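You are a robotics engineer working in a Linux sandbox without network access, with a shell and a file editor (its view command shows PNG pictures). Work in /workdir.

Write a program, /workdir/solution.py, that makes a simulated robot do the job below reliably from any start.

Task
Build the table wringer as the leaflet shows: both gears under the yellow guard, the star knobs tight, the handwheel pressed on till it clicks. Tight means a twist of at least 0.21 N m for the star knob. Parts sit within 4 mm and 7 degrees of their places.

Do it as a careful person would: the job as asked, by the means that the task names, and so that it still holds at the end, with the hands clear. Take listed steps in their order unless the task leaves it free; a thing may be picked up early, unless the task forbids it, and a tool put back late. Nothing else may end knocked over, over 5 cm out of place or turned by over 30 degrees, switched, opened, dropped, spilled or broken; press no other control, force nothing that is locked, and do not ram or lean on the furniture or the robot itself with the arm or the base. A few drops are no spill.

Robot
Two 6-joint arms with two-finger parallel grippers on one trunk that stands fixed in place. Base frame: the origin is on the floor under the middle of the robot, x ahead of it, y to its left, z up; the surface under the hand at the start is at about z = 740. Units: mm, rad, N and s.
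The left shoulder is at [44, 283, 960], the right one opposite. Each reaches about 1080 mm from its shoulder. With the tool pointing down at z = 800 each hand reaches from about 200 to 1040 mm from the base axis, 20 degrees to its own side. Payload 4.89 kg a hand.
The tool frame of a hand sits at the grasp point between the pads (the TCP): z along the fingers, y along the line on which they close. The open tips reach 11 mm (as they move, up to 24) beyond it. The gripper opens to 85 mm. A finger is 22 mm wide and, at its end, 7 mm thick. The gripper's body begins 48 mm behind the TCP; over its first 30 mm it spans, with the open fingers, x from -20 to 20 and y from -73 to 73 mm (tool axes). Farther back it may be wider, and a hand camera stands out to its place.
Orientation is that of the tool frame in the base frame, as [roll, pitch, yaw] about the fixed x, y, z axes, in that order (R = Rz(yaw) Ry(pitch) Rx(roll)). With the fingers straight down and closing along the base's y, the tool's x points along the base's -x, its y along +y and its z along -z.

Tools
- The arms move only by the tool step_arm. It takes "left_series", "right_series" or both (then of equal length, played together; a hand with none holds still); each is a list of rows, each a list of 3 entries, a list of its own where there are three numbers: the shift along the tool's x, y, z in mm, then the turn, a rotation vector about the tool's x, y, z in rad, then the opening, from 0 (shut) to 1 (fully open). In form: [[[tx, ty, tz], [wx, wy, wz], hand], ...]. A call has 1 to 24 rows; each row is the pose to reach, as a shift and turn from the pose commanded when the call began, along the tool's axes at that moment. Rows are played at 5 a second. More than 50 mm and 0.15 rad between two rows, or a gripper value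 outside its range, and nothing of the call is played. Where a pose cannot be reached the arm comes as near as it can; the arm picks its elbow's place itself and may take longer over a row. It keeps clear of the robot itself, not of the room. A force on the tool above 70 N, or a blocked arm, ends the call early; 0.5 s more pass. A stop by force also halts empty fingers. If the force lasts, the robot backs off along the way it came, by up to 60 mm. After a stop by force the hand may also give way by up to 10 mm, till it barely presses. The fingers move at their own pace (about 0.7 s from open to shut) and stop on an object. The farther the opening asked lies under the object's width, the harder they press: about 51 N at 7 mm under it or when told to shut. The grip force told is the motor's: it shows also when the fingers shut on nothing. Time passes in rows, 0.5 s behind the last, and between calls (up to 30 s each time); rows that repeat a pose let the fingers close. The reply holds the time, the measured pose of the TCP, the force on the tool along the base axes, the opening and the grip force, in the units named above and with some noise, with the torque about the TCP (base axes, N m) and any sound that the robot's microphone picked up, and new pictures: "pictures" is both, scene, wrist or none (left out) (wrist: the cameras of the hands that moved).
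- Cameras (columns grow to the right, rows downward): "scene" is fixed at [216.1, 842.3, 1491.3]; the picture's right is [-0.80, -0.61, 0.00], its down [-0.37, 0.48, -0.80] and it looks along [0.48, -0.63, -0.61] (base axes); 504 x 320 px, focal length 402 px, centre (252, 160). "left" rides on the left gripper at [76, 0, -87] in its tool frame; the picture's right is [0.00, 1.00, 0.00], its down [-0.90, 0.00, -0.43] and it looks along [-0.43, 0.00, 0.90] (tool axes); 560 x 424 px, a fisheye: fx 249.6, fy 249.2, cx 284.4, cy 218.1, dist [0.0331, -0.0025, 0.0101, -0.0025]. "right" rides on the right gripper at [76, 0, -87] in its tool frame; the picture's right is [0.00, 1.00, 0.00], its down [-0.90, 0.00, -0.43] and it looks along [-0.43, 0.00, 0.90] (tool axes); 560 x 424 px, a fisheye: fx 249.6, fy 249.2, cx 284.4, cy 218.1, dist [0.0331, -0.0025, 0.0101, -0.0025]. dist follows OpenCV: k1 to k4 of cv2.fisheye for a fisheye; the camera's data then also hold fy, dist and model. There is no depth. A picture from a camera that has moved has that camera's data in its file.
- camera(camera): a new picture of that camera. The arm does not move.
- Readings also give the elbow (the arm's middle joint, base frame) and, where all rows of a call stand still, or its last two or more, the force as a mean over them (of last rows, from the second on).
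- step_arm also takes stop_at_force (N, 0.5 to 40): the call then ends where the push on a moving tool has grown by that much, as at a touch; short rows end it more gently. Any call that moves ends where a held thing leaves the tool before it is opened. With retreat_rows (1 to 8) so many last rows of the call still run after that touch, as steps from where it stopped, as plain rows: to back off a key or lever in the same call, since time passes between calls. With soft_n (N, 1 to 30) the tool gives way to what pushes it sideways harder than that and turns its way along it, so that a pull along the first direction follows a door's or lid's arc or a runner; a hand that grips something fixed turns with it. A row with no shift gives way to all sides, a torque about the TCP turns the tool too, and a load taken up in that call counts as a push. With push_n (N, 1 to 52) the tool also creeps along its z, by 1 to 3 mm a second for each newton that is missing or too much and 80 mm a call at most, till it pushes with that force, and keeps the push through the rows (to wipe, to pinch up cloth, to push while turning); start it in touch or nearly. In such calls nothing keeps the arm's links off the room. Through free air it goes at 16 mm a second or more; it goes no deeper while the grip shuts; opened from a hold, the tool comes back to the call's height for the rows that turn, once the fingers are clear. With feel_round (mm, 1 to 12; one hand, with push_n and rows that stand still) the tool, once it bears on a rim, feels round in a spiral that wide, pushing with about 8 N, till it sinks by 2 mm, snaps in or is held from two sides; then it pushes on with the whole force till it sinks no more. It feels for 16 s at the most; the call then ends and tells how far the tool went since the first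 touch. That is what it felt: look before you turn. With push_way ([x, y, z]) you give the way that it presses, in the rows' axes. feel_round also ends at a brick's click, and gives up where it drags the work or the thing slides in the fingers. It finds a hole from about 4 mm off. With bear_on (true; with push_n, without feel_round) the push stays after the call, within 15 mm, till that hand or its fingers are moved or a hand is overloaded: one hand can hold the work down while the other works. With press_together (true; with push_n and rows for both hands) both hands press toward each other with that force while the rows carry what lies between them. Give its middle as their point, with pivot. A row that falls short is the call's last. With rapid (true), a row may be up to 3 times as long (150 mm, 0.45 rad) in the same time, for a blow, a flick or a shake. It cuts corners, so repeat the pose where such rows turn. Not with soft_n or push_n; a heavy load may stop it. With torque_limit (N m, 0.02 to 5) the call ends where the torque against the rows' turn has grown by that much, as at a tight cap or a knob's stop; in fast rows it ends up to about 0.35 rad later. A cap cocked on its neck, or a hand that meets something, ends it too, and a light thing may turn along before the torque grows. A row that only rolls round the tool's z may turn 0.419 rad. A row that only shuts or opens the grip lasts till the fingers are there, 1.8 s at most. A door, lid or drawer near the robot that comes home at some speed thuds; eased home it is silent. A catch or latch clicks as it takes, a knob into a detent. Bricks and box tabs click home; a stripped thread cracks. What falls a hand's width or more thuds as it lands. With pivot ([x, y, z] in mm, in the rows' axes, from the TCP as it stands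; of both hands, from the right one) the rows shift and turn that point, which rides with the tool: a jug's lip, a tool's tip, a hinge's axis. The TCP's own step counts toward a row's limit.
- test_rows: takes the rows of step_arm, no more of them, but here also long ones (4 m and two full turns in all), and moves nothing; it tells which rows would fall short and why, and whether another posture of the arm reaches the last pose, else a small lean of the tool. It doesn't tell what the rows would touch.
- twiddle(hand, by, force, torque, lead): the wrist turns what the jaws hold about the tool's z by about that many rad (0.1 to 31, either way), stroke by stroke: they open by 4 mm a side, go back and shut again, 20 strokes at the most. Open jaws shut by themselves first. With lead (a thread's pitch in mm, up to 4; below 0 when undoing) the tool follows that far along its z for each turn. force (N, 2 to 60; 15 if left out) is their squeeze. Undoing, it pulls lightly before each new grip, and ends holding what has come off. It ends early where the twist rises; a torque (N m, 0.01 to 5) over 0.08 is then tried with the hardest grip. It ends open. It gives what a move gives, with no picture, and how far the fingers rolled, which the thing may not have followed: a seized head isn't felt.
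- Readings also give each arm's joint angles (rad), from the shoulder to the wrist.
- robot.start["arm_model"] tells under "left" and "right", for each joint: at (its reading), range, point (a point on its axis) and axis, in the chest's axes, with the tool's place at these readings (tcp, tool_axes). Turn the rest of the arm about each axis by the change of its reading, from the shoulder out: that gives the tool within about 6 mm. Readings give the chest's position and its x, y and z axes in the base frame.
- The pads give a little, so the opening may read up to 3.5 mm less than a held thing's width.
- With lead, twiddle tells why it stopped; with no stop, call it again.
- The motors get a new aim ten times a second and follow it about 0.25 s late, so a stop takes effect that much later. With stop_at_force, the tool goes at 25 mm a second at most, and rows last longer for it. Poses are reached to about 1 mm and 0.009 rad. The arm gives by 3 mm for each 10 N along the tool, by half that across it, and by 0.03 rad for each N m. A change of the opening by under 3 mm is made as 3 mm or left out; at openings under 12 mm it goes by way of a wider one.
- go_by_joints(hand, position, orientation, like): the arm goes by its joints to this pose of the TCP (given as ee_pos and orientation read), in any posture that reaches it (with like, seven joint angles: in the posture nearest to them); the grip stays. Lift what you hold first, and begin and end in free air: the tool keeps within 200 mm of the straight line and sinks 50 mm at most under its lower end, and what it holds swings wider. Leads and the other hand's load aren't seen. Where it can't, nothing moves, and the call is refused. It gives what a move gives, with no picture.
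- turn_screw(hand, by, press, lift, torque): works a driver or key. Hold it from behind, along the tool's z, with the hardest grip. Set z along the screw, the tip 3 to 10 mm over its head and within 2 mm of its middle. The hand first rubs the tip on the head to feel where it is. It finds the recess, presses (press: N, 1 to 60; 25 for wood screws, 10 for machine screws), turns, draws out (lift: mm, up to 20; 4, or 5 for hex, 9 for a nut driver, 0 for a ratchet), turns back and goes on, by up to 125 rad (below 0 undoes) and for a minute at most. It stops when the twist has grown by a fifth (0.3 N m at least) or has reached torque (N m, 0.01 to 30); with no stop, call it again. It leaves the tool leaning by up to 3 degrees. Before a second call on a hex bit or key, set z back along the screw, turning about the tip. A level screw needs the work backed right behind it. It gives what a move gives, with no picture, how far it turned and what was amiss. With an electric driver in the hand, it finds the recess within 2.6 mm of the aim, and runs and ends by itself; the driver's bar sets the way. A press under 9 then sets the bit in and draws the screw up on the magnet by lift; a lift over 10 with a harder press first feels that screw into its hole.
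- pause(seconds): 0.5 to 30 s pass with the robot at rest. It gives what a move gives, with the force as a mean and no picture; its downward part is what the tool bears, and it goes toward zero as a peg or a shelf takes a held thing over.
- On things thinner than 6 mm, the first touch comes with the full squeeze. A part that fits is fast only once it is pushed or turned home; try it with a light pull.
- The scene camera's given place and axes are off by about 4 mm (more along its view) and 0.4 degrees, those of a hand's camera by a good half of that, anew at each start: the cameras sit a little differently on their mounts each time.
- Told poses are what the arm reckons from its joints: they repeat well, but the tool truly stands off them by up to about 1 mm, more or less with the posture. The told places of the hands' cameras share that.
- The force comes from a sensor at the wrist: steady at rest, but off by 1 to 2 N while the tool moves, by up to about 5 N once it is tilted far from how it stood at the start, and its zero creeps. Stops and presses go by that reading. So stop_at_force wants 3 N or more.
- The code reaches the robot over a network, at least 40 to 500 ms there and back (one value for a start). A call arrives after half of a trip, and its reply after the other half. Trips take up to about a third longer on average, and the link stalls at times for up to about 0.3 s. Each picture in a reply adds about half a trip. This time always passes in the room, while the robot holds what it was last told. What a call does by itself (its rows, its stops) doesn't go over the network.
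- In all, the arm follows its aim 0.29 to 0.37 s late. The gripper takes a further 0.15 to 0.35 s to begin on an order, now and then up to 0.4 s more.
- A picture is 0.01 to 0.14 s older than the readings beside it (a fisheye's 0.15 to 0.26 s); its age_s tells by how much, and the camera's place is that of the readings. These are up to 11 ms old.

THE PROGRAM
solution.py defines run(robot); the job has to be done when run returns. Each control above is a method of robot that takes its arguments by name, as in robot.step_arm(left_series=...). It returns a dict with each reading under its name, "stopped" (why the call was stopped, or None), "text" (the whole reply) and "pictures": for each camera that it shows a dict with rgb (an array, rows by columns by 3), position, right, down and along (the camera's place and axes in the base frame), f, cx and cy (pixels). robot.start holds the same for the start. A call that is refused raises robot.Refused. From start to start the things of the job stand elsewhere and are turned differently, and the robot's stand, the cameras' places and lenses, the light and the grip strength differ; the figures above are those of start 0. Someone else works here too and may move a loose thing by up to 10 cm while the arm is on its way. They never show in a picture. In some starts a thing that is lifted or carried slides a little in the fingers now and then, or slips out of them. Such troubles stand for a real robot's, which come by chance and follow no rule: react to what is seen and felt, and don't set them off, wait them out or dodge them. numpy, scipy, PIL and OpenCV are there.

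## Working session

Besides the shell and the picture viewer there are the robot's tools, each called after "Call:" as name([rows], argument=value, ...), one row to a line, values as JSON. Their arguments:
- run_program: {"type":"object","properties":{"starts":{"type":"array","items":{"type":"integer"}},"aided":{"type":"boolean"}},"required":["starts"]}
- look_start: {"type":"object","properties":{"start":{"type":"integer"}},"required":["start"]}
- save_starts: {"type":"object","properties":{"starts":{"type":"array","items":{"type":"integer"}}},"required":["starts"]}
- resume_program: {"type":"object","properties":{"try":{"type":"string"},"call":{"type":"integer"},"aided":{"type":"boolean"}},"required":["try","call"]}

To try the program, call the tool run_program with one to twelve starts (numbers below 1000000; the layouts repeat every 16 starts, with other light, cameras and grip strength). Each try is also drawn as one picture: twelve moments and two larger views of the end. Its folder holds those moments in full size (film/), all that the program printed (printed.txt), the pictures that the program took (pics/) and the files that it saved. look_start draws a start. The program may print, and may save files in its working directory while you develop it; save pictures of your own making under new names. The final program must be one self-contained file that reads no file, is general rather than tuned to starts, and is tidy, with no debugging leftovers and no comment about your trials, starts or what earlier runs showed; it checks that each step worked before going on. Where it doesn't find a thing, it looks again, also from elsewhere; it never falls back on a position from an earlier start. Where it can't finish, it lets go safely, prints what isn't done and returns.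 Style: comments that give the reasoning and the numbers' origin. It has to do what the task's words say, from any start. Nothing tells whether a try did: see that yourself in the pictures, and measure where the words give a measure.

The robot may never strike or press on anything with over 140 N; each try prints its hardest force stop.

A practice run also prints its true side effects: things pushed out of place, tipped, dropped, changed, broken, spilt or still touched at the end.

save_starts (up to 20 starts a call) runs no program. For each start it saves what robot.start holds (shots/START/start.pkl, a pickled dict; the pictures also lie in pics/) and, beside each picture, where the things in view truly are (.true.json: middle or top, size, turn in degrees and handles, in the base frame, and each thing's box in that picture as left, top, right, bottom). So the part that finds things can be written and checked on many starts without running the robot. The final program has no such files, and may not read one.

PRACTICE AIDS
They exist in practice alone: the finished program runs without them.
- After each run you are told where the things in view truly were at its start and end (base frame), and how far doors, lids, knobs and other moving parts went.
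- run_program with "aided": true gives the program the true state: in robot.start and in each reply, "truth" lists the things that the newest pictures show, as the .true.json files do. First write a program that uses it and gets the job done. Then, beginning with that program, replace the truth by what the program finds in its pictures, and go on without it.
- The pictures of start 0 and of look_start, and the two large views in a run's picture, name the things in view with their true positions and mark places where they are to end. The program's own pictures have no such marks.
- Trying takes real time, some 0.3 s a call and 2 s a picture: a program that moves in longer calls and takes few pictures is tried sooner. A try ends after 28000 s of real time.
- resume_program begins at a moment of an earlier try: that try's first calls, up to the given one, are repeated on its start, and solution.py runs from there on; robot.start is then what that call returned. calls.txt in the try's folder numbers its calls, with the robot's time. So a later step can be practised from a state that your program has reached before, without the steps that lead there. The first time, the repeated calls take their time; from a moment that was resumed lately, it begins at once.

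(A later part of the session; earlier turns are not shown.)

View /workdir/view/a.png

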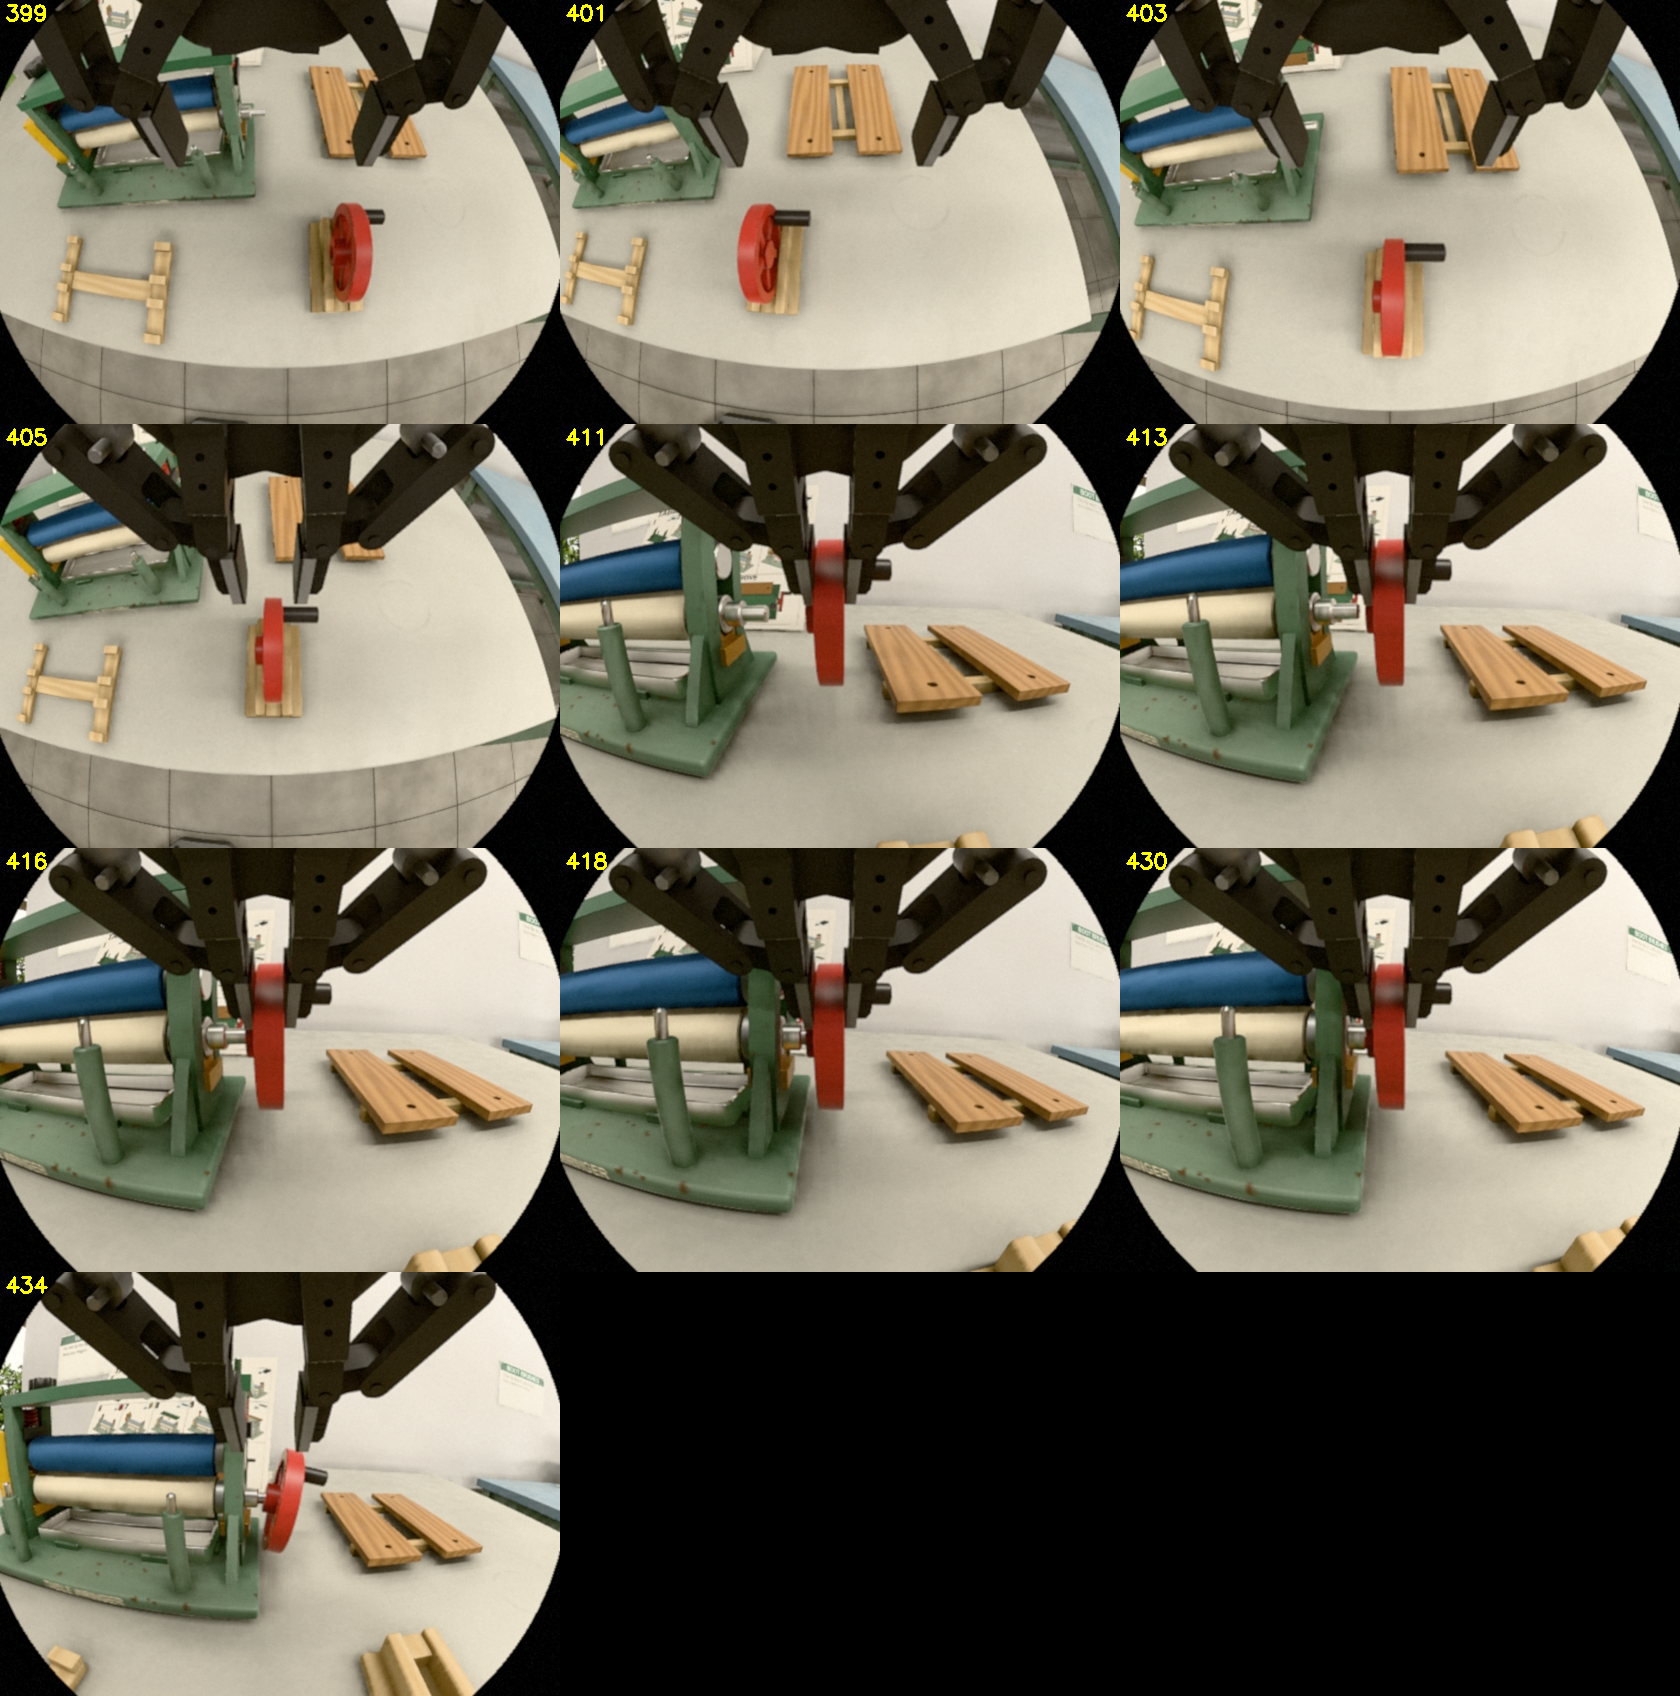

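```bash
cd /workdir; ls; ls dev dev/src; wc -l dev/src/* dev/*.py; cat dev/build.sh; cat dev/src/10_base.py dev/src/20_shapes.py
```

```text
__pycache__
dev
pics
runs
shots
solution.py
start0
view
dev:
build.sh
dbg.py
e1.py
e2.py
e3.py
e4.py
e5.py
e6.py
eng.py
fr.pkl
geo.py
lay.py
lib.py
mock.py
models.py
sheet.py
show.py
show2.py
src
t1.py
t10.py
t11.py
t12.py
t2.py
t3.py
t4.py
t5.py
t6.py
t7.py
t8.py
t9.py
trace.txt
views.txt
views_survey13.txt
vw.py
xlib.py

dev/src:
10_base.py
20_shapes.py
30_hand.py
40_view.py
50_arm.py
60_parts.py
70_room.py
    84 dev/src/10_base.py
   196 dev/src/20_shapes.py
    43 dev/src/30_hand.py
   151 dev/src/40_view.py
   157 dev/src/50_arm.py
   104 dev/src/60_parts.py
   146 dev/src/70_room.py
    46 dev/dbg.py
    27 dev/e1.py
    99 dev/e2.py
    35 dev/e3.py
    26 dev/e4.py
    36 dev/e5.py
    26 dev/e6.py
   132 dev/eng.py
    43 dev/geo.py
    26 dev/lay.py
   881 dev/lib.py
    28 dev/mock.py
    62 dev/models.py
    18 dev/sheet.py
    10 dev/show.py
    10 dev/show2.py
    24 dev/t1.py
    12 dev/t10.py
    18 dev/t11.py
    38 dev/t12.py
    31 dev/t2.py
    14 dev/t3.py
    12 dev/t4.py
    22 dev/t5.py
     8 dev/t6.py
    13 dev/t7.py
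    27 dev/t8.py
     6 dev/t9.py
    35 dev/vw.py
    74 dev/xlib.py
  2720 total
#!/bin/bash
# usage: build.sh [extra files...]  -> /workdir/solution.py and dev/lib.py
cd /workdir/dev; cat src/*.py > lib.py; cat src/*.py "$@" > ../solution.py; python -m py_compile ../solution.py && wc -l ../solution.py
"""Builds the table wringer in the order of its leaflet.

Every part has a small solid model.  The hand cameras find a part by its colour
and then fit the model's edges to the picture; the same models keep the arms
clear of things when grips and paths are chosen.  Lengths are mm, angles rad,
poses 4 x 4 matrices in the base frame.
"""
import collections
import functools
import itertools

import cv2
import numpy as np
from scipy.spatial.transform import Rotation

TABLE = 740.0  # height of the table top, from the robot's description
X, Y, Z = np.eye(3)
DEG = np.pi / 180


class Trouble(Exception):
    """A step did not work; it may be tried again."""


# ---------------------------------------------------------------- poses

def shift(*way):
    """A pure shift, given as one vector or as three numbers."""
    pose = np.eye(4)
    pose[:3, 3] = np.ravel(way)
    return pose


def turn(vector):
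    """A pure turn, given as a rotation vector."""
    pose = np.eye(4)
    pose[:3, :3] = cv2.Rodrigues(np.array(vector, float))[0]
    return pose


def inv(pose):
    return np.linalg.inv(pose)


def carry(pose, points):
    """Points given in the frame of a pose, in the frame round it."""
    return points @ pose[:3, :3].T + pose[:3, 3]


def twist(pose):
    """A pose as six numbers: its shift and its rotation vector."""
    return np.r_[pose[:3, 3], Rotation.from_matrix(pose[:3, :3]).as_rotvec()]


def untwist(six):
    return shift(six[:3]) @ turn(six[3:])


def about(point, pose):
    """The motion `pose`, with its turn taken about a point."""
    return shift(point) @ pose @ shift(-np.asarray(point))


def on_table(x, y, yaw, height=0.0):
    return shift(x, y, TABLE + height) @ turn(yaw * Z)


def yaw_of(pose):
    return np.arctan2(pose[1, 0], pose[0, 0])


def norm(vectors):
    return np.linalg.norm(vectors, axis=-1)


def between(start, end, step=20.0, angle=0.1):
    """Poses along the straight way from one pose to another, the first left out."""
    way = twist(inv(start) @ end)
    count = int(max(1, np.ceil(norm(way[:3]) / step), np.ceil(norm(way[3:]) / angle)))
    return np.array([start @ untwist(way * (i + 1) / count) for i in range(count)])


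DOWN = turn(np.pi * Y)  # the tool pointing down, its camera toward the robot


# ---------------------------------------------------------------- solid models

class Prism:
    """An outline drawn out along an axis.

    A solid one must be convex; it hides what lies behind it and is an obstacle.
    The others only add lines to look for: all edges ("lines") or those of one
    end ("low", "high"), as for the mouth of a hole.
    """

    def __init__(self, outline, low, high, axis="z", role="solid"):
        outline = np.array(outline, float)
        after = np.roll(outline, -1, 0)
        if np.sum(outline[:, 0] * after[:, 1] - outline[:, 1] * after[:, 0]) < 0:
            outline = outline[::-1]
        n = len(outline)
        corners = np.vstack([np.c_[outline, np.full(n, end)] for end in (low, high)])
        sides = np.roll(outline, -1, 0) - outline
        normals = np.c_[sides[:, 1], -sides[:, 0], np.zeros(n)] / norm(sides)[:, None]
        self.offsets = np.r_[np.sum(normals * corners[:n], 1), -low, high]
        order = [0, 1, 2] if axis == "z" else [2, 0, 1]
        self.corners = corners[:, order]
        self.normals = np.vstack([normals, -Z, Z])[:, order]
        self.role = role
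        self.edges = []  # two corners and the two faces that meet there
        for i in range(n):
            j = (i + 1) % n
            if role == "low":
                self.edges.append((i, j, n, n))
            elif role == "high":
                self.edges.append((n + i, n + j, n + 1, n + 1))
            else:
                self.edges += [(i, j, i, n), (n + i, n + j, i, n + 1), (j, n + j, i, j)]


def box(xs, ys, zs):
    return Prism([(xs[0], ys[0]), (xs[1], ys[0]), (xs[1], ys[1]), (xs[0], ys[1])], *zs)


def span(half, middle=0.0):
    return middle - half, middle + half


def rod(radius, ends, at=(0, 0), axis="z", role="solid"):
    n = 16 if radius < 7 else 32
    angles = np.arange(n) * 2 * np.pi / n
    return Prism(np.c_[np.cos(angles), np.sin(angles)] * radius + at, *ends, axis, role)


class Shape:
    """A set of prisms, with points along the edges that a camera can see."""

    def __init__(self, prisms, step=2.0):
        self.solids = [p for p in prisms if p.role == "solid"]
        self.boxes = np.array([(p.corners.min(0), p.corners.max(0)) for p in self.solids])
        self.low, self.high = self.boxes[:, 0].min(0), self.boxes[:, 1].max(0)
        self.middle, self.size = (self.low + self.high) / 2, self.high - self.low
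        rows = []
        for prism in prisms:
            for i, j, a, b in prism.edges:
                way = prism.corners[j] - prism.corners[i]
                count = max(1, round(norm(way) / step))
                rows += [(prism.corners[i] + way * (k + 0.5) / count, way / norm(way),
                          prism.normals[a], prism.normals[b],
                          [prism.role != "solid"] * 3) for k in range(count)]
        points, along, first, second, drawn = np.array(rows, float).transpose(1, 0, 2)
        crease = (np.sum(first * second, 1) < 0.85) | np.all(first == second, 1)
        # Where prisms join, an edge lies buried (solid all round it) or in a flat face (half).
        across = np.cross(along, first)
        solid = sum(self.holds(points + 0.3 * (np.cos(a) * first + np.sin(a) * across)).astype(int)
                    for a in (np.arange(8) + 0.5) * np.pi / 4)
        real = (drawn[:, 0] > 0) | ((solid < 8) & ~(crease & (solid == 4)))
        self.points, self.along, self.first, self.second, self.crease = (
            a[real] for a in (points, along, first, second, crease))

    def holds(self, points):
        return np.any([np.all(points @ p.normals.T < p.offsets, 1) for p in self.solids], 0)

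    def hides(self, points, eye):
        """Which of the sight lines from the eye to the points pass through a solid."""
        hidden = np.zeros(len(points), bool)
        for prism in self.solids:
            inner = prism.offsets - 0.15  # so that a solid does not hide its own surface
            a, b = points @ prism.normals.T - inner, prism.normals @ eye - inner
            cut = a / np.where(a == b, 1e-9, a - b)
            enters = np.where((a > 0) & (b <= 0), cut, 0).max(1)
            leaves = np.where((a <= 0) & (b > 0), cut, 1).min(1)
            hidden |= ~np.any((a > 0) & (b > 0), 1) & (enters < leaves)
        return hidden

    def outline(self, eye):
        """Indices of the edge points seen from the eye: creases and the rims of round faces."""
        sight = eye - self.points
        a, b = np.sum(sight * self.first, 1) > 0, np.sum(sight * self.second, 1) > 0
        seen = np.flatnonzero(np.where(self.crease, a | b, a != b))
        return seen[~self.hides(self.points[seen], eye)]

    def balls(self):
        """Balls (x, y, z, radius) that together cover the shape's bounding box."""
        counts = np.ceil(self.size / 20).astype(int)
        cell = self.size / counts
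        middles = self.low + (np.array(list(np.ndindex(*counts))) + 0.5) * cell
        return np.c_[middles, np.full(len(middles), norm(cell) / 2)]


# The sizes below were measured on the parts by fitting such models to close pictures.
# The frame's origin is on the table midway between the posts; +x is the handwheel's end.
BOTH = (-1, 1)
POST_X, STUD_Y, POST_TOP, STUD_TOP = 115.0, 21.4, 150.0, 175.0
LEG_X, LEG_Y, LEG_TOP = 80.0, 63.0, 72.0
BASE_TOP, SILL = 13.0, 36.0


def frame_shape():
    prisms = [box((-164.5, 134.5), span(79.3), (0, BASE_TOP)),
              box((-157.5, -154.1), span(31.3), (BASE_TOP, 45.4))]  # the pocket's end wall
    for s in BOTH:
        x = s * POST_X
        prisms += [box(span(6.8, x), span(13.2), (BASE_TOP, SILL)),
                   box((-154.1, -122.3), span(1.7, s * 29.6), (BASE_TOP, 45.4))]
        for t in BOTH:
            threaded = s != t
            prisms += [box(span(6.8, x), span(7.8, t * 21), (BASE_TOP, POST_TOP - 0.5)),
                       rod(3, (POST_TOP - 0.5, STUD_TOP if threaded else 165.5), (x, t * STUD_Y)),
                       Prism([(t * 28.8, BASE_TOP), (t * 54.7, BASE_TOP), (t * 28.8, 59)],
                             *span(3.9, x), "x"),  # gusset
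                       rod(6.4, (BASE_TOP, LEG_TOP), (s * LEG_X, t * LEG_Y)),
                       rod(2.45, (LEG_TOP, 83.3), (s * LEG_X, t * LEG_Y))]
    return Shape(prisms)


def bronze_shape():
    prisms = [box(span(8), span(12.3), (0, 12)), box(span(7), span(12.3), (12, 16))]
    for s in BOTH:
        prisms += [box(span(2, s * 10), span(17.7), (0, 12)),
                   Prism([(s * 12.3, 16), (s * 6, 16), (s * 12.3, 20)], *span(7), "x")]
    return Shape(prisms, 1.0)


def black_shape():
    prisms = [box(span(8), span(12.4), (6, 19)), rod(3.9, (19, 28.5))]
    for s in BOTH:
        prisms += [box(span(2, s * 10), span(17.7), (8, 19)),
                   Prism([(s * 12.4, 6), (s * 6, 6), (s * 12.4, 0)], *span(7), "x")]
    return Shape(prisms, 1.0)


def spring_shape():
    return Shape([rod(8.5, (0, 19.5)), rod(4.5, (0, 19.5), role="high")], 1.0)


def knob_shape():
    angles = np.arange(48) * np.pi / 24
    radii = 14.8 + 1.55 * np.cos(6 * angles)
    core = rod(13, (0, 18.6))
    core.edges = []
    return Shape([Prism(np.c_[np.cos(angles), np.sin(angles)] * radii[:, None], 0, 18.7,
                        role="lines"), core, rod(3, (0, 18.7), role="high")], 1.0)


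def roller_shape(shaft):
    """Along x, about its axis: body, collars, journals, neck, gear, and the wheel's shaft."""
    steps = [(18, span(100)), (14.3, span(107.3)), (12.4, span(122)), (4.5, (-133.5, -122)),
             (17.4, (-145, -133.5))] + [(7.5, (122, 133)), (4.3, (133, 150))] * shaft
    return Shape([rod(radius, ends, axis="x") for radius, ends in steps])


def guard_shape():
    """Open below and toward +x."""
    return Shape([box((-12, -10), span(26), (0, 87)), box(span(12), span(26), (87, 89))]
                 + [box((-10, 12), span(1, s * 25), (0, 87)) for s in BOTH])


def pan_shape():
    return Shape([box(span(95), span(28), (0, 1.5))]
                 + [box(span(95), span(0.75, s * 27.25), (1.5, 16)) for s in BOTH]
                 + [box(span(0.75, s * 94.25), span(26.5), (1.5, 16)) for s in BOTH])


def plate_shape(length, width, height, holes):
    return Shape([box(span(length / 2), span(width / 2), (0, height))]
                 + [rod(3.5, (0, height), at, role=end) for at in holes for end in ("low", "high")])


def wheel_shape():
    """About its axis x; the hub stands out toward -x.  The handle may be anywhere round it."""
    disc = rod(44, span(6.6), axis="x")
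    disc.edges = []
    return Shape([rod(44.4, span(6.7), axis="x", role="lines"), disc,
                  rod(35, span(6.7), axis="x", role="low"),
                  rod(35, span(6.7), axis="x", role="high"),
                  rod(12.5, (-14.9, 6.4), axis="x"),
                  rod(5.8, (-14.9, 6.4), axis="x", role="low")])
```

```bash
cd /workdir; cat dev/src/30_hand.py dev/src/40_view.py
```

```text
# ---------------------------------------------------------------- the hand's own shape

FULL_OPENING = 85.0
CAMERA_AT = np.array([76.0, 0.0, -87.0])  # in the tool frame, from the robot's description


def tip_reach(opening):
    """How far the tips stand beyond the TCP: the pads swing on 57 mm links (11 to 24 mm)."""
    return np.sqrt(57.15 ** 2 - (opening / 2 - 5.1) ** 2) - 32.4


def finger_links(opening):
    """The links of the +y finger: both ends (y, z), half thickness and half width along x.

    Measured in pictures that one hand took of the other.
    """
    y, z = opening / 2, tip_reach(opening)
    openings = [0, 24, 60, 85]
    outer = (np.interp(opening, openings, [55, 60, 63, 65]),
             np.interp(opening, openings, [-63, -71, -80, -87]))
    return [((y + 6.3, z - 6.3), (y + 6.3, z - 38), 6.3, 11),
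            ((y + 7.5, z - 45), (13, -78), 7, 19.5),
            ((y + 7.5, z - 45), (y + 25, z - 50), 7, 14),
            ((y + 25, z - 50), outer, 7.5, 14),
            (outer, (33, -85), 8, 8)]


@functools.lru_cache(None)
def hand_balls(opening):
    """Balls (x, y, z, radius) in the tool frame that cover fingers, body and camera."""
    balls = []
    for a, b, radius, width in finger_links(opening):
        count = int(norm(np.subtract(a, b)) / 13) + 2
        for (y, z), s, t in itertools.product(np.linspace(a, b, count), BOTH, BOTH):
            balls.append((s * (width - radius), t * y, z, radius))
    for s, t in itertools.product(BOTH, BOTH):
        balls += [(s * 9, t * 11, -59, 11), (s * 7, t * 28, -84, 14),  # palm
                  (s * 16, t * 16, -116, 17), (-45, s * 6, -101 + t * 9, 13)]  # body, clamp
    balls += [(80, s * 6, -101, 20) for s in BOTH] + [(52, 0, -118, 13)]  # camera on its arm
    balls += [(0, 0, z, 41) for z in range(-140, -280, -27)]
    return np.unique(np.array(balls, float), axis=0)


# ---------------------------------------------------------------- pictures

class View:
    """One picture of a hand's fisheye camera, with what is needed to measure in it."""

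    def __init__(self, picture, arm):
        self.arm, self.rgb = arm, np.asarray(picture["rgb"])
        self.told = np.eye(4)
        u, _, v = np.linalg.svd(np.array([picture[k] for k in ("right", "down", "along")]).T)
        self.told[:3, :3], self.told[:3, 3] = u @ v, picture["position"]
        self.tool, self.opening = arm.pose, arm.opening
        self.focal = np.array([picture["f"], picture["fy"]])
        self.centre = np.array([picture["cx"], picture["cy"]])
        self.bend = np.r_[np.array(picture["dist"])[::-1], 1]
        self.smooth = cv2.GaussianBlur(self.rgb.astype(np.float32), (0, 0), 0.7)

    @property
    def pose(self):
        return self.told @ self.arm.mount

    @property
    def eye(self):
        return self.pose[:3, 3]

    def pixels(self, points):
        seen = carry(inv(self.pose), points)
        off = norm(seen[..., :2]) + 1e-9
        angle = np.minimum(np.arctan2(off, seen[..., 2]), 1.5)  # the lens ends well before
        bent = angle * np.polyval(self.bend, angle ** 2)
        return self.centre + self.focal * seen[..., :2] * (bent / off)[..., None]

    def clear(self):
        """Mask of the pixels that show the room: inside the lens circle and off the fingers."""
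        mask = np.zeros(self.rgb.shape[:2], np.uint8)
        cv2.circle(mask, tuple(self.centre.astype(int).tolist()), int(self.focal[0] * 1.1), 1, -1)
        mask[:4] = mask[-4:] = mask[:, :4] = mask[:, -4:] = 0
        palm = ((0, -60), (0, -90), 14, 20)
        for (a, b, radius, width), s in itertools.product(
                finger_links(self.opening) + [palm, ((15, -62), (30, -90), 13, 20)], BOTH):
            ends = np.linspace(a, b, 4)
            for pair in zip(ends, ends[1:]):
                corners = np.array([(i * width, s * (y + j * radius), z + k * radius)
                                    for y, z in pair for i in BOTH for j in BOTH for k in BOTH])
                hull = cv2.convexHull(self.pixels(carry(self.tool, corners)).astype(np.int32))
                cv2.fillConvexPoly(mask, hull, 0)
        return cv2.erode(mask, np.ones((5, 5), np.uint8)).astype(np.float32)

    def shows(self, points):
        return sample(self.clear, self.pixels(points)) > 0.99

    def edges_near(self, pixels, normals, reach):
        """Offset along each normal of the likeliest edge within reach, and its contrast."""
        steps = np.arange(-reach - 1, reach + 1.01, 0.5)
        lines = pixels[:, None] + steps[None, :, None] * normals[:, None]
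        aside = (normals[:, ::-1] * [1, -1])[:, None]
        colours = sum(sample(self.smooth, lines + k * aside, cv2.INTER_CUBIC) for k in (-1, 0, 1))
        change = (colours[:, 2:] - colours[:, :-2]) / 3
        grey = change.mean(2, keepdims=True)
        # A change of hue counts more than one of brightness, which shadows make too.
        contrast = np.sqrt(grey[..., 0] ** 2 + 3 * np.sum((change - grey) ** 2, 2))
        before, at, after = contrast[:, :-2], contrast[:, 1:-1], contrast[:, 2:]
        steps = steps[2:-2]
        merit = (np.sqrt(np.minimum(at, 40)) * np.exp(-0.85 * (steps / reach) ** 2)
                 * ((at >= after) & (at > before)))
        best = np.arange(len(pixels)), merit.argmax(1)
        before, at, after = before[best], at[best], after[best]
        fine = np.clip((before - after) / np.minimum(before - 2 * at + after, -1e-6), -1, 1)
        return steps[best[1]] + fine / 4, at * (merit[best] > 0)


def sample(image, pixels, how=cv2.INTER_LINEAR):
    """The image's values at an array of pixel places; zero outside it."""
    if not pixels.size:
        return np.zeros(pixels.shape[:-1] + image.shape[2:], np.float32)
    places = pixels.reshape(len(pixels), -1, 2).astype(np.float32)
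    return cv2.remap(image, places, None, how).reshape(pixels.shape[:-1] + image.shape[2:])


def visible_edges(shape, pose, view, screens):
    """Indices of a shape's edge points that a view shows; screens are things that may hide them."""
    seen = shape.outline(carry(inv(pose), view.eye))
    points = carry(pose, shape.points[seen])
    keep = view.shows(points) & (points[:, 2] > TABLE + 0.5)  # shadows blur a foot's edge
    for thing in screens:
        back = inv(thing.pose)
        keep[keep] = ~thing.shape.hides(carry(back, points[keep]), carry(back, view.eye))
    return seen[keep]


def edge_offsets(shape, pose, view, seen, reach):
    """For edge points: place, pixels to the picture's edge, weight, and pixels per mm of shift."""
    points = carry(pose, shape.points[seen])
    pixels = view.pixels(points)
    slopes = (view.pixels(points[:, None] + 0.1 * np.eye(3)) - pixels[:, None]) / 0.1
    along = np.einsum("ni,nij->nj", shape.along[seen] @ pose[:3, :3].T, slopes)
    length = norm(along) + 1e-9
    normals = along[:, ::-1] * [1, -1] / length[:, None]
    offsets, contrast = view.edges_near(pixels, normals, reach)
    # Faint edges count less, and so do points that crowd into the same pixel.
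    share = np.minimum(1, length)
    return (points, offsets, share, np.clip((contrast - 2) / 15, 0, 1),
            np.einsum("nij,nj->ni", slopes, normals))


def fit(shape, pose, views, doubt, reaches=(6, 4, 2.5, 1.5), screens=(), axes=None, mount=False):
    """Moves a shape till its edges lie on those of the pictures.

    `doubt` is how far off the pose may be: three shifts and three turns, along and about
    `axes` (else the base's axes through the shape).  With `mount`, the place of the
    camera on the hand is fitted too.  Gives the pose and the share of edges found.
    """
    if axes is None:
        axes = shift(carry(pose, shape.middle))
    mount_doubt = [2.5] * 3 + [0.005] * 3  # from the robot's description
    scale = np.r_[doubt, mount_doubt] if mount else np.array(doubt, float)
    moved, found = np.zeros(len(scale)), 0.0
    if mount:
        moved[6:] = twist(views[0].arm.mount) / scale[6:]
    start = inv(axes) @ pose
    for number, reach in enumerate(reaches):
        if number % 2 == 0:
            seen = [visible_edges(shape, pose, view, screens) for view in views]
        rows = []
        for view, indices in zip(views, seen):
            if len(indices) < 5:
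                continue
            points, offsets, share, weight, pull = edge_offsets(shape, pose, view, indices, reach)
            columns = []
            for frame, sign in [(axes, 1), (view.pose, -1)][:1 + mount]:
                local = sign * pull @ frame[:3, :3]
                columns += [local, np.cross(carry(inv(frame), points), local)]
            rows.append(np.column_stack([offsets, share, weight] + columns))
        if not rows:
            return pose, 0.0
        rows = np.vstack(rows)
        offsets, share, weight, slopes = rows[:, 0], rows[:, 1], rows[:, 2], rows[:, 3:] * scale
        step = np.zeros(len(scale))
        for _ in range(8):  # least squares, with less and less say for edges that do not fit
            miss = offsets - slopes @ step
            weighted = slopes.T * (0.5 * share * weight / (1 + (4 * miss / reach) ** 2))
            step = np.linalg.solve(weighted @ slopes + np.eye(len(scale)),
                                   weighted @ offsets - moved)
        moved += step
        pose = axes @ untwist(moved[:6] * scale[:6]) @ start
        if mount:
            views[0].arm.mount = untwist(moved[6:] * scale[6:])
        found = np.average(np.sqrt(weight) * (np.abs(miss) < 1), weights=share + 1e-9)
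    return pose, found
```

```bash
cd /workdir; cat dev/src/50_arm.py dev/src/60_parts.py
```

```text
# ---------------------------------------------------------------- one arm

class Arm:
    """Readings, kinematics and plain moves of one arm."""

    flipped = False  # the wrist's other posture, in which it stands above a level hand

    def __init__(self, robot, side):
        self.robot, self.side = robot, side
        self.mount = np.eye(4)  # correction to the camera's told place
        self.load, self.in_hand = None, None  # the part held, and its pose in the tool frame
        self.read(robot.start)
        self.aim, self.asked = self.pose, FULL_OPENING  # what the arm was last told
        model = robot.start["arm_model"][side]
        points, axes = np.array(model["point"]), np.array(model["axis"])
        self.ranges = np.delete(model["range"], 2, 0)  # the third joint is a fixed one
        self.foot = robot.start["chest position"] + points[0] @ robot.start["chest axes"]
        self.sense = np.sign(axes[0, 2])  # the two arms mirror each other
        flat = points - np.outer(points @ axes[1], axes[1])
        self.upper, self.fore = norm(flat[3] - flat[1]), norm(flat[4] - flat[3])
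        self.wrist = (points[6] - points[5]) @ axes[5] * -self.sense
        self.hand = (model["tcp"] - points[5]) @ np.array(model["tool_axes"][2])
        self.aside = (points[6] - points[0]) @ axes[1]

    def read(self, reply):
        self.pose = shift(reply[self.side + "_ee_pos"])
        self.pose[:3, :3] = Rotation.from_euler("xyz", reply[self.side + "_orientation"]).as_matrix()
        self.force = np.array(reply[self.side + "_contact_force"])
        self.opening = float(np.clip(reply[self.side + "_opening"], 0, FULL_OPENING))
        self.squeeze = reply[self.side + "_gripper_force"]
        if self.load:
            self.load.pose = self.pose @ self.in_hand

    # The shoulder turns an upright plane in which upper arm, forearm and the first wrist
    # link move; the hand stands off that plane by `aside`.  So the joints have a closed form.

    def joints(self, poses):
        """Joint angles for tool poses, elbow up; NaN where the arm cannot take a pose."""
        across, along = poses[..., :3, 0], poses[..., :3, 2]
        centre = poses[..., :3, 3] - self.hand * along - self.foot
        with np.errstate(invalid="ignore"):
            heading = (np.arctan2(centre[..., 1], centre[..., 0])
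                       - np.arcsin(self.aside / norm(centre[..., :2])))
            ahead, left = plane_axes(heading)
            pitch = np.arctan2(-np.sum(along * ahead, -1), -along[..., 2])
            pitch = pitch + np.pi * self.flipped
            link = ahead * np.cos(pitch)[..., None] - Z * np.sin(pitch)[..., None]
            end = centre - self.wrist * link
            out, up = np.sum(end * ahead, -1), end[..., 2]
            elbow = np.arccos((out ** 2 + up ** 2 - self.upper ** 2 - self.fore ** 2)
                              / (2 * self.upper * self.fore))
            lift = np.arctan2(out, up) - np.arctan2(self.fore * np.sin(elbow),
                                                    self.upper + self.fore * np.cos(elbow))
            lean = np.arcsin(np.sum(along * left, -1))
            roll = np.arctan2(np.sum(across * np.cross(link, along), -1), -np.sum(across * link, -1))
            joints = np.stack([self.sense * heading, lift, elbow, lift + elbow - pitch,
                               (np.pi / 2 - self.sense * lean) * (-1) ** self.flipped,
                               self.sense * roll], -1)
            # A lean of 90 degrees lines up two wrist joints, where the arm cannot steer.
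            good = (np.all((joints > self.ranges[:, 0] + 0.05) & (joints < self.ranges[:, 1] - 0.05), -1)
                    & (np.abs(lean) < 76 * DEG))
        return np.where(good[..., None], joints, np.nan)

    def skeleton(self, joints):
        """Tool poses for rows of joint angles, and balls that cover the forearm and wrist."""
        q = joints.T[..., None]
        ahead, left = plane_axes(self.sense * joints[:, 0])
        pitch, lean, roll = q[1] + q[2] - q[3], self.sense * (np.pi / 2 - q[4]), self.sense * q[5]
        elbow = self.foot + self.upper * (np.sin(q[1]) * ahead + np.cos(q[1]) * Z)
        end = elbow + self.fore * (np.sin(q[1] + q[2]) * ahead + np.cos(q[1] + q[2]) * Z)
        link = ahead * np.cos(pitch) - Z * np.sin(pitch)
        along = (-Z * np.cos(pitch) - ahead * np.sin(pitch)) * np.cos(lean) + left * np.sin(lean)
        across = -link * np.cos(roll) + np.cross(link, along) * np.sin(roll)
        corner = end + self.aside * left
        centre = corner + self.wrist * link
        poses = np.tile(np.eye(4), (len(joints), 1, 1))
        poses[:, :3] = np.stack([across, np.cross(along, across), along,
                                 centre + self.hand * along], -1)
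        outward = -np.sign(self.aside) * left
        middles = np.concatenate([np.linspace(elbow, end, 10), np.linspace(end + 22 * outward, corner, 5),
                                  np.linspace(corner - 22 * link, centre, 4)]).transpose(1, 0, 2)
        return poses, np.dstack([middles, np.full(middles.shape[:2], 46.0)])  # the links' radius

    def balls(self, joints, opening, loaded=False):
        """Balls over arm and hand, and over what it holds if `loaded`, for rows of joint angles."""
        poses, links = self.skeleton(joints)
        riders = hand_balls(round(opening))
        if loaded and self.load:
            load = self.load.shape.balls
            riders = np.vstack([riders, np.c_[carry(self.in_hand, load[:, :3]), load[:, 3]]])
        middles = riders[:, :3] @ poses[:, :3, :3].transpose(0, 2, 1) + poses[:, None, :3, 3]
        radii = np.broadcast_to(riders[:, 3], middles.shape[:2])
        return np.concatenate([np.dstack([middles, radii]), links], 1)

    def strain(self, poses):
        """How awkward poses are for the arm: 0 is easy, 1 poor, infinity out of reach."""
        joints = self.joints(poses)
        elbow, lean, roll = joints[..., 2], np.abs(joints[..., 4]) - np.pi / 2, joints[..., 5]
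        strain = (np.maximum(0, (0.7 - elbow) / 0.4) ** 2  # a straight elbow leaves no room to adjust
                  + np.maximum(0, np.abs(lean) / 0.5 - 1) ** 2 / 2 + (roll / np.pi) ** 4)
        return np.where((elbow > 0.25) & (np.abs(roll) < 2.85), strain, np.inf)

    def behind(self, tool):
        """From where the empty hand comes to a grip: 65 mm back along its fingers, if in reach."""
        for distance in (65, 50, 35):
            pose = tool @ shift(-Z * distance)
            if self.joints(pose)[2] > 0.3:
                break
        return pose

    def rows(self, poses):
        """Rows for step_arm, which counts from the pose last commanded."""
        back = inv(self.aim)
        return [[six[:3].tolist(), six[3:].tolist(), self.asked / FULL_OPENING]
                for six in (twist(back @ pose) for pose in poses)]

    def after(self, reply, poses):
        """Takes in the reply to a move through poses; says whether it ran to its end."""
        self.read(reply)
        stopped = reply["stopped"] or ""
        done = not stopped and not any("out of reach" in key for key in reply)
        if done:
            self.aim = poses[-1]
        elif "on the row's line" in stopped:  # a touch leaves the aim where the tool got to
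            corners = [self.aim, *poses]
            line = np.vstack([between(a, b, 0.2) for a, b in zip(corners, corners[1:])])
            self.aim = line[norm(line[:, :3, 3] - self.pose[:3, 3]).argmin()]
        else:
            self.aim = self.pose
        return done

    def play(self, poses, **options):
        """Runs through poses, a row each; says whether the last was reached."""
        for first in range(0, len(poses), 20):  # 20 rows stay under a half turn
            batch = poses[first:first + 20]
            self.reply = self.robot.step_arm(**{self.side + "_series": self.rows(batch)}, **options)
            if not self.after(self.reply, batch):
                return False
        return True

    def line(self, pose, step=20.0, **options):
        return self.play(between(self.aim, pose, step), **options)

    def grip(self, opening):
        self.asked = float(np.clip(opening, 0, FULL_OPENING))
        self.play([self.aim])

    def look(self):
        return View(self.robot.camera(camera=self.side)["pictures"][self.side], self)


def plane_axes(heading):
    """The level directions along and to the left of a heading."""
    cos, sin, zero = np.cos(heading), np.sin(heading), np.zeros_like(heading)
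    return np.stack([cos, sin, zero], -1), np.stack([-sin, cos, zero], -1)


# ---------------------------------------------------------------- the parts

PLAY = 11.0  # by so much the fingers open beyond a part's width


class Grip:
    """A way to hold a part: the tool's pose in the part's frame, and what speaks against it."""

    def __init__(self, pose, width, cost, fits, skew):
        self.pose, self.width, self.cost = pose, width, cost
        self.fits = fits  # whether the part can go into the frame like this
        self.skew = skew  # the closing pads turn the part on the table by this much
        self.opening = width + PLAY + 30 * abs(np.sin(skew))


def grips(closing, middle, width, floor, leans=range(-60, 61, 10), cost=0.0, fits=True, skew=0.0):
    """Grips from above on two parallel faces, leaning about the line on which the pads close.

    Such a lean leaves the pads flat on the faces, and adds up to 170 mm of reach.
    The tips go up to 11 mm past `middle`, but no corner of theirs below `floor`.
    """
    found = []
    for lean, side in itertools.product(np.array(leans) * DEG, BOTH):
        along = carry(turn(lean * closing), -Z)
        past = min(11, (middle[2] - floor - 11 * abs(np.sin(lean))) / np.cos(lean))
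        pose = shift(middle + along * (past - tip_reach(width)))
        pose[:3, :3] = np.c_[np.cross(side * closing, along), side * closing, along]
        found.append(Grip(pose, width, cost + (lean / (45 * DEG)) ** 2, fits, skew))
    return found


def block_grips(height, floor):
    """A block goes in held by its flanges; the other grips only fetch it from awkward places."""
    middle, steep = (0, 0, height), [s * lean for s in BOTH for lean in (35, 42, 48, 54)]
    found = grips(X, middle, 24, floor) + grips(Y, middle, 35.4, 2.5, cost=0.5, fits=False)
    for skew in (-25, -13, 13, 25):
        for closing, width in (X, 24), (Y, 35.4):
            found += grips(closing, middle, width, 2.5, steep, 1 + abs(skew) / 25, False, skew * DEG)
    return found


class Kind:
    """What all parts of one sort share."""

    def __init__(self, name, shape, colour, count, axis=Z, order=1, holds=(), rest=0.0):
        self.name, self.shape, self.colour, self.count = name, shape, colour, count
        self.holds = list(holds)
        self.rest = rest  # height of its origin over the table as it is laid out
        self.copies = np.array([turn(axis * 2 * np.pi * i / order) for i in range(order)])


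ROUND = 24  # a round part is tried in steps of 15 degrees
FRAME = Kind("frame", frame_shape(), "green", 1)
BRONZE = Kind("bronze block", bronze_shape(), "bronze", 2, order=2, holds=block_grips(7, 2.5))
PAN = Kind("drip pan", pan_shape(), "steel", 1, order=2,
           holds=[grip for x in (0, -20, 20) for grip in grips(Y, (x, 0, 10), 56, 3, cost=abs(x) / 50)])
CREAM, BLUE = (Kind(colour + " roller", roller_shape(colour == "cream"), colour, 1, X, ROUND,
                    grips(Y, (0, 0, 0), 36, -9, [0]), rest=25.5) for colour in ("cream", "blue"))
BLACK = Kind("black block", black_shape(), "black", 2, order=2, holds=block_grips(14, 8.5))
SPRING = Kind("spring", spring_shape(), "red", 2, order=ROUND, holds=grips(Y, (0, 0, 12), 17, 4))
GUARD = Kind("guard", guard_shape(), "yellow", 1,
             holds=grips(Y, (-2, 0, 77), 52, 55)
             + [grip for y in (-17, 17) for grip in grips(X, (0, y, 75), 24, 55, cost=1, fits=False)])
BAR = Kind("top bar", plate_shape(250.5, 57.5, 12, [(s * POST_X, t * STUD_Y) for s in BOTH for t in BOTH]),
           "green", 1, order=2,
           holds=[grip for x in (0, -20, 20) for grip in grips(Y, (x, 0, 7), 57.5, 2.5, cost=abs(x) / 25)])
KNOB = Kind("star knob", knob_shape(), "black", 2, order=6,  # 29.4 over two pairs of lobes
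            holds=grips(Y, (0, 0, 11), 29.4, 4, [0]) + grips(Y, (0, 0, 11), 29.4, 4, fits=False))
BOARD = Kind("feed board", plate_shape(200, 58, 8, [(s * LEG_X, 0) for s in BOTH]), "wood", 2, order=2,
             holds=grips(Y, (0, 0, 4), 58, -0.5), rest=12.0)
WHEEL = Kind("handwheel", wheel_shape(), "red", 1, X, ROUND, grips(X, (0, 0, 36), 13.4, 25, [0]), rest=53.0)


class Thing:
    """Something that stands in the room."""

    def __init__(self, shape, pose):
        self.shape, self.pose = shape, pose

    @property
    def middle(self):
        return carry(self.pose, self.shape.middle)

    def gaps(self, balls):
        """Distance from each ball to the boxes round this thing's solids."""
        middles = carry(inv(self.pose), balls[..., :3])
        gaps = box_distance(middles, self.shape.low, self.shape.high) - balls[..., 3]
        near = gaps < ROOMY
        boxes = self.shape.boxes
        gaps[near] = box_distance(middles[near][:, None], boxes[:, 0], boxes[:, 1]).min(1) - balls[near][:, 3]
        return gaps


class Part(Thing):
    def __init__(self, kind, pose):
        super().__init__(kind.shape, pose)
        self.kind = kind
        self.seat = None  # its pose in the frame, once it is built in


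def box_distance(points, low, high):
    return norm(np.maximum(0, np.maximum(low - points, points - high)))
```

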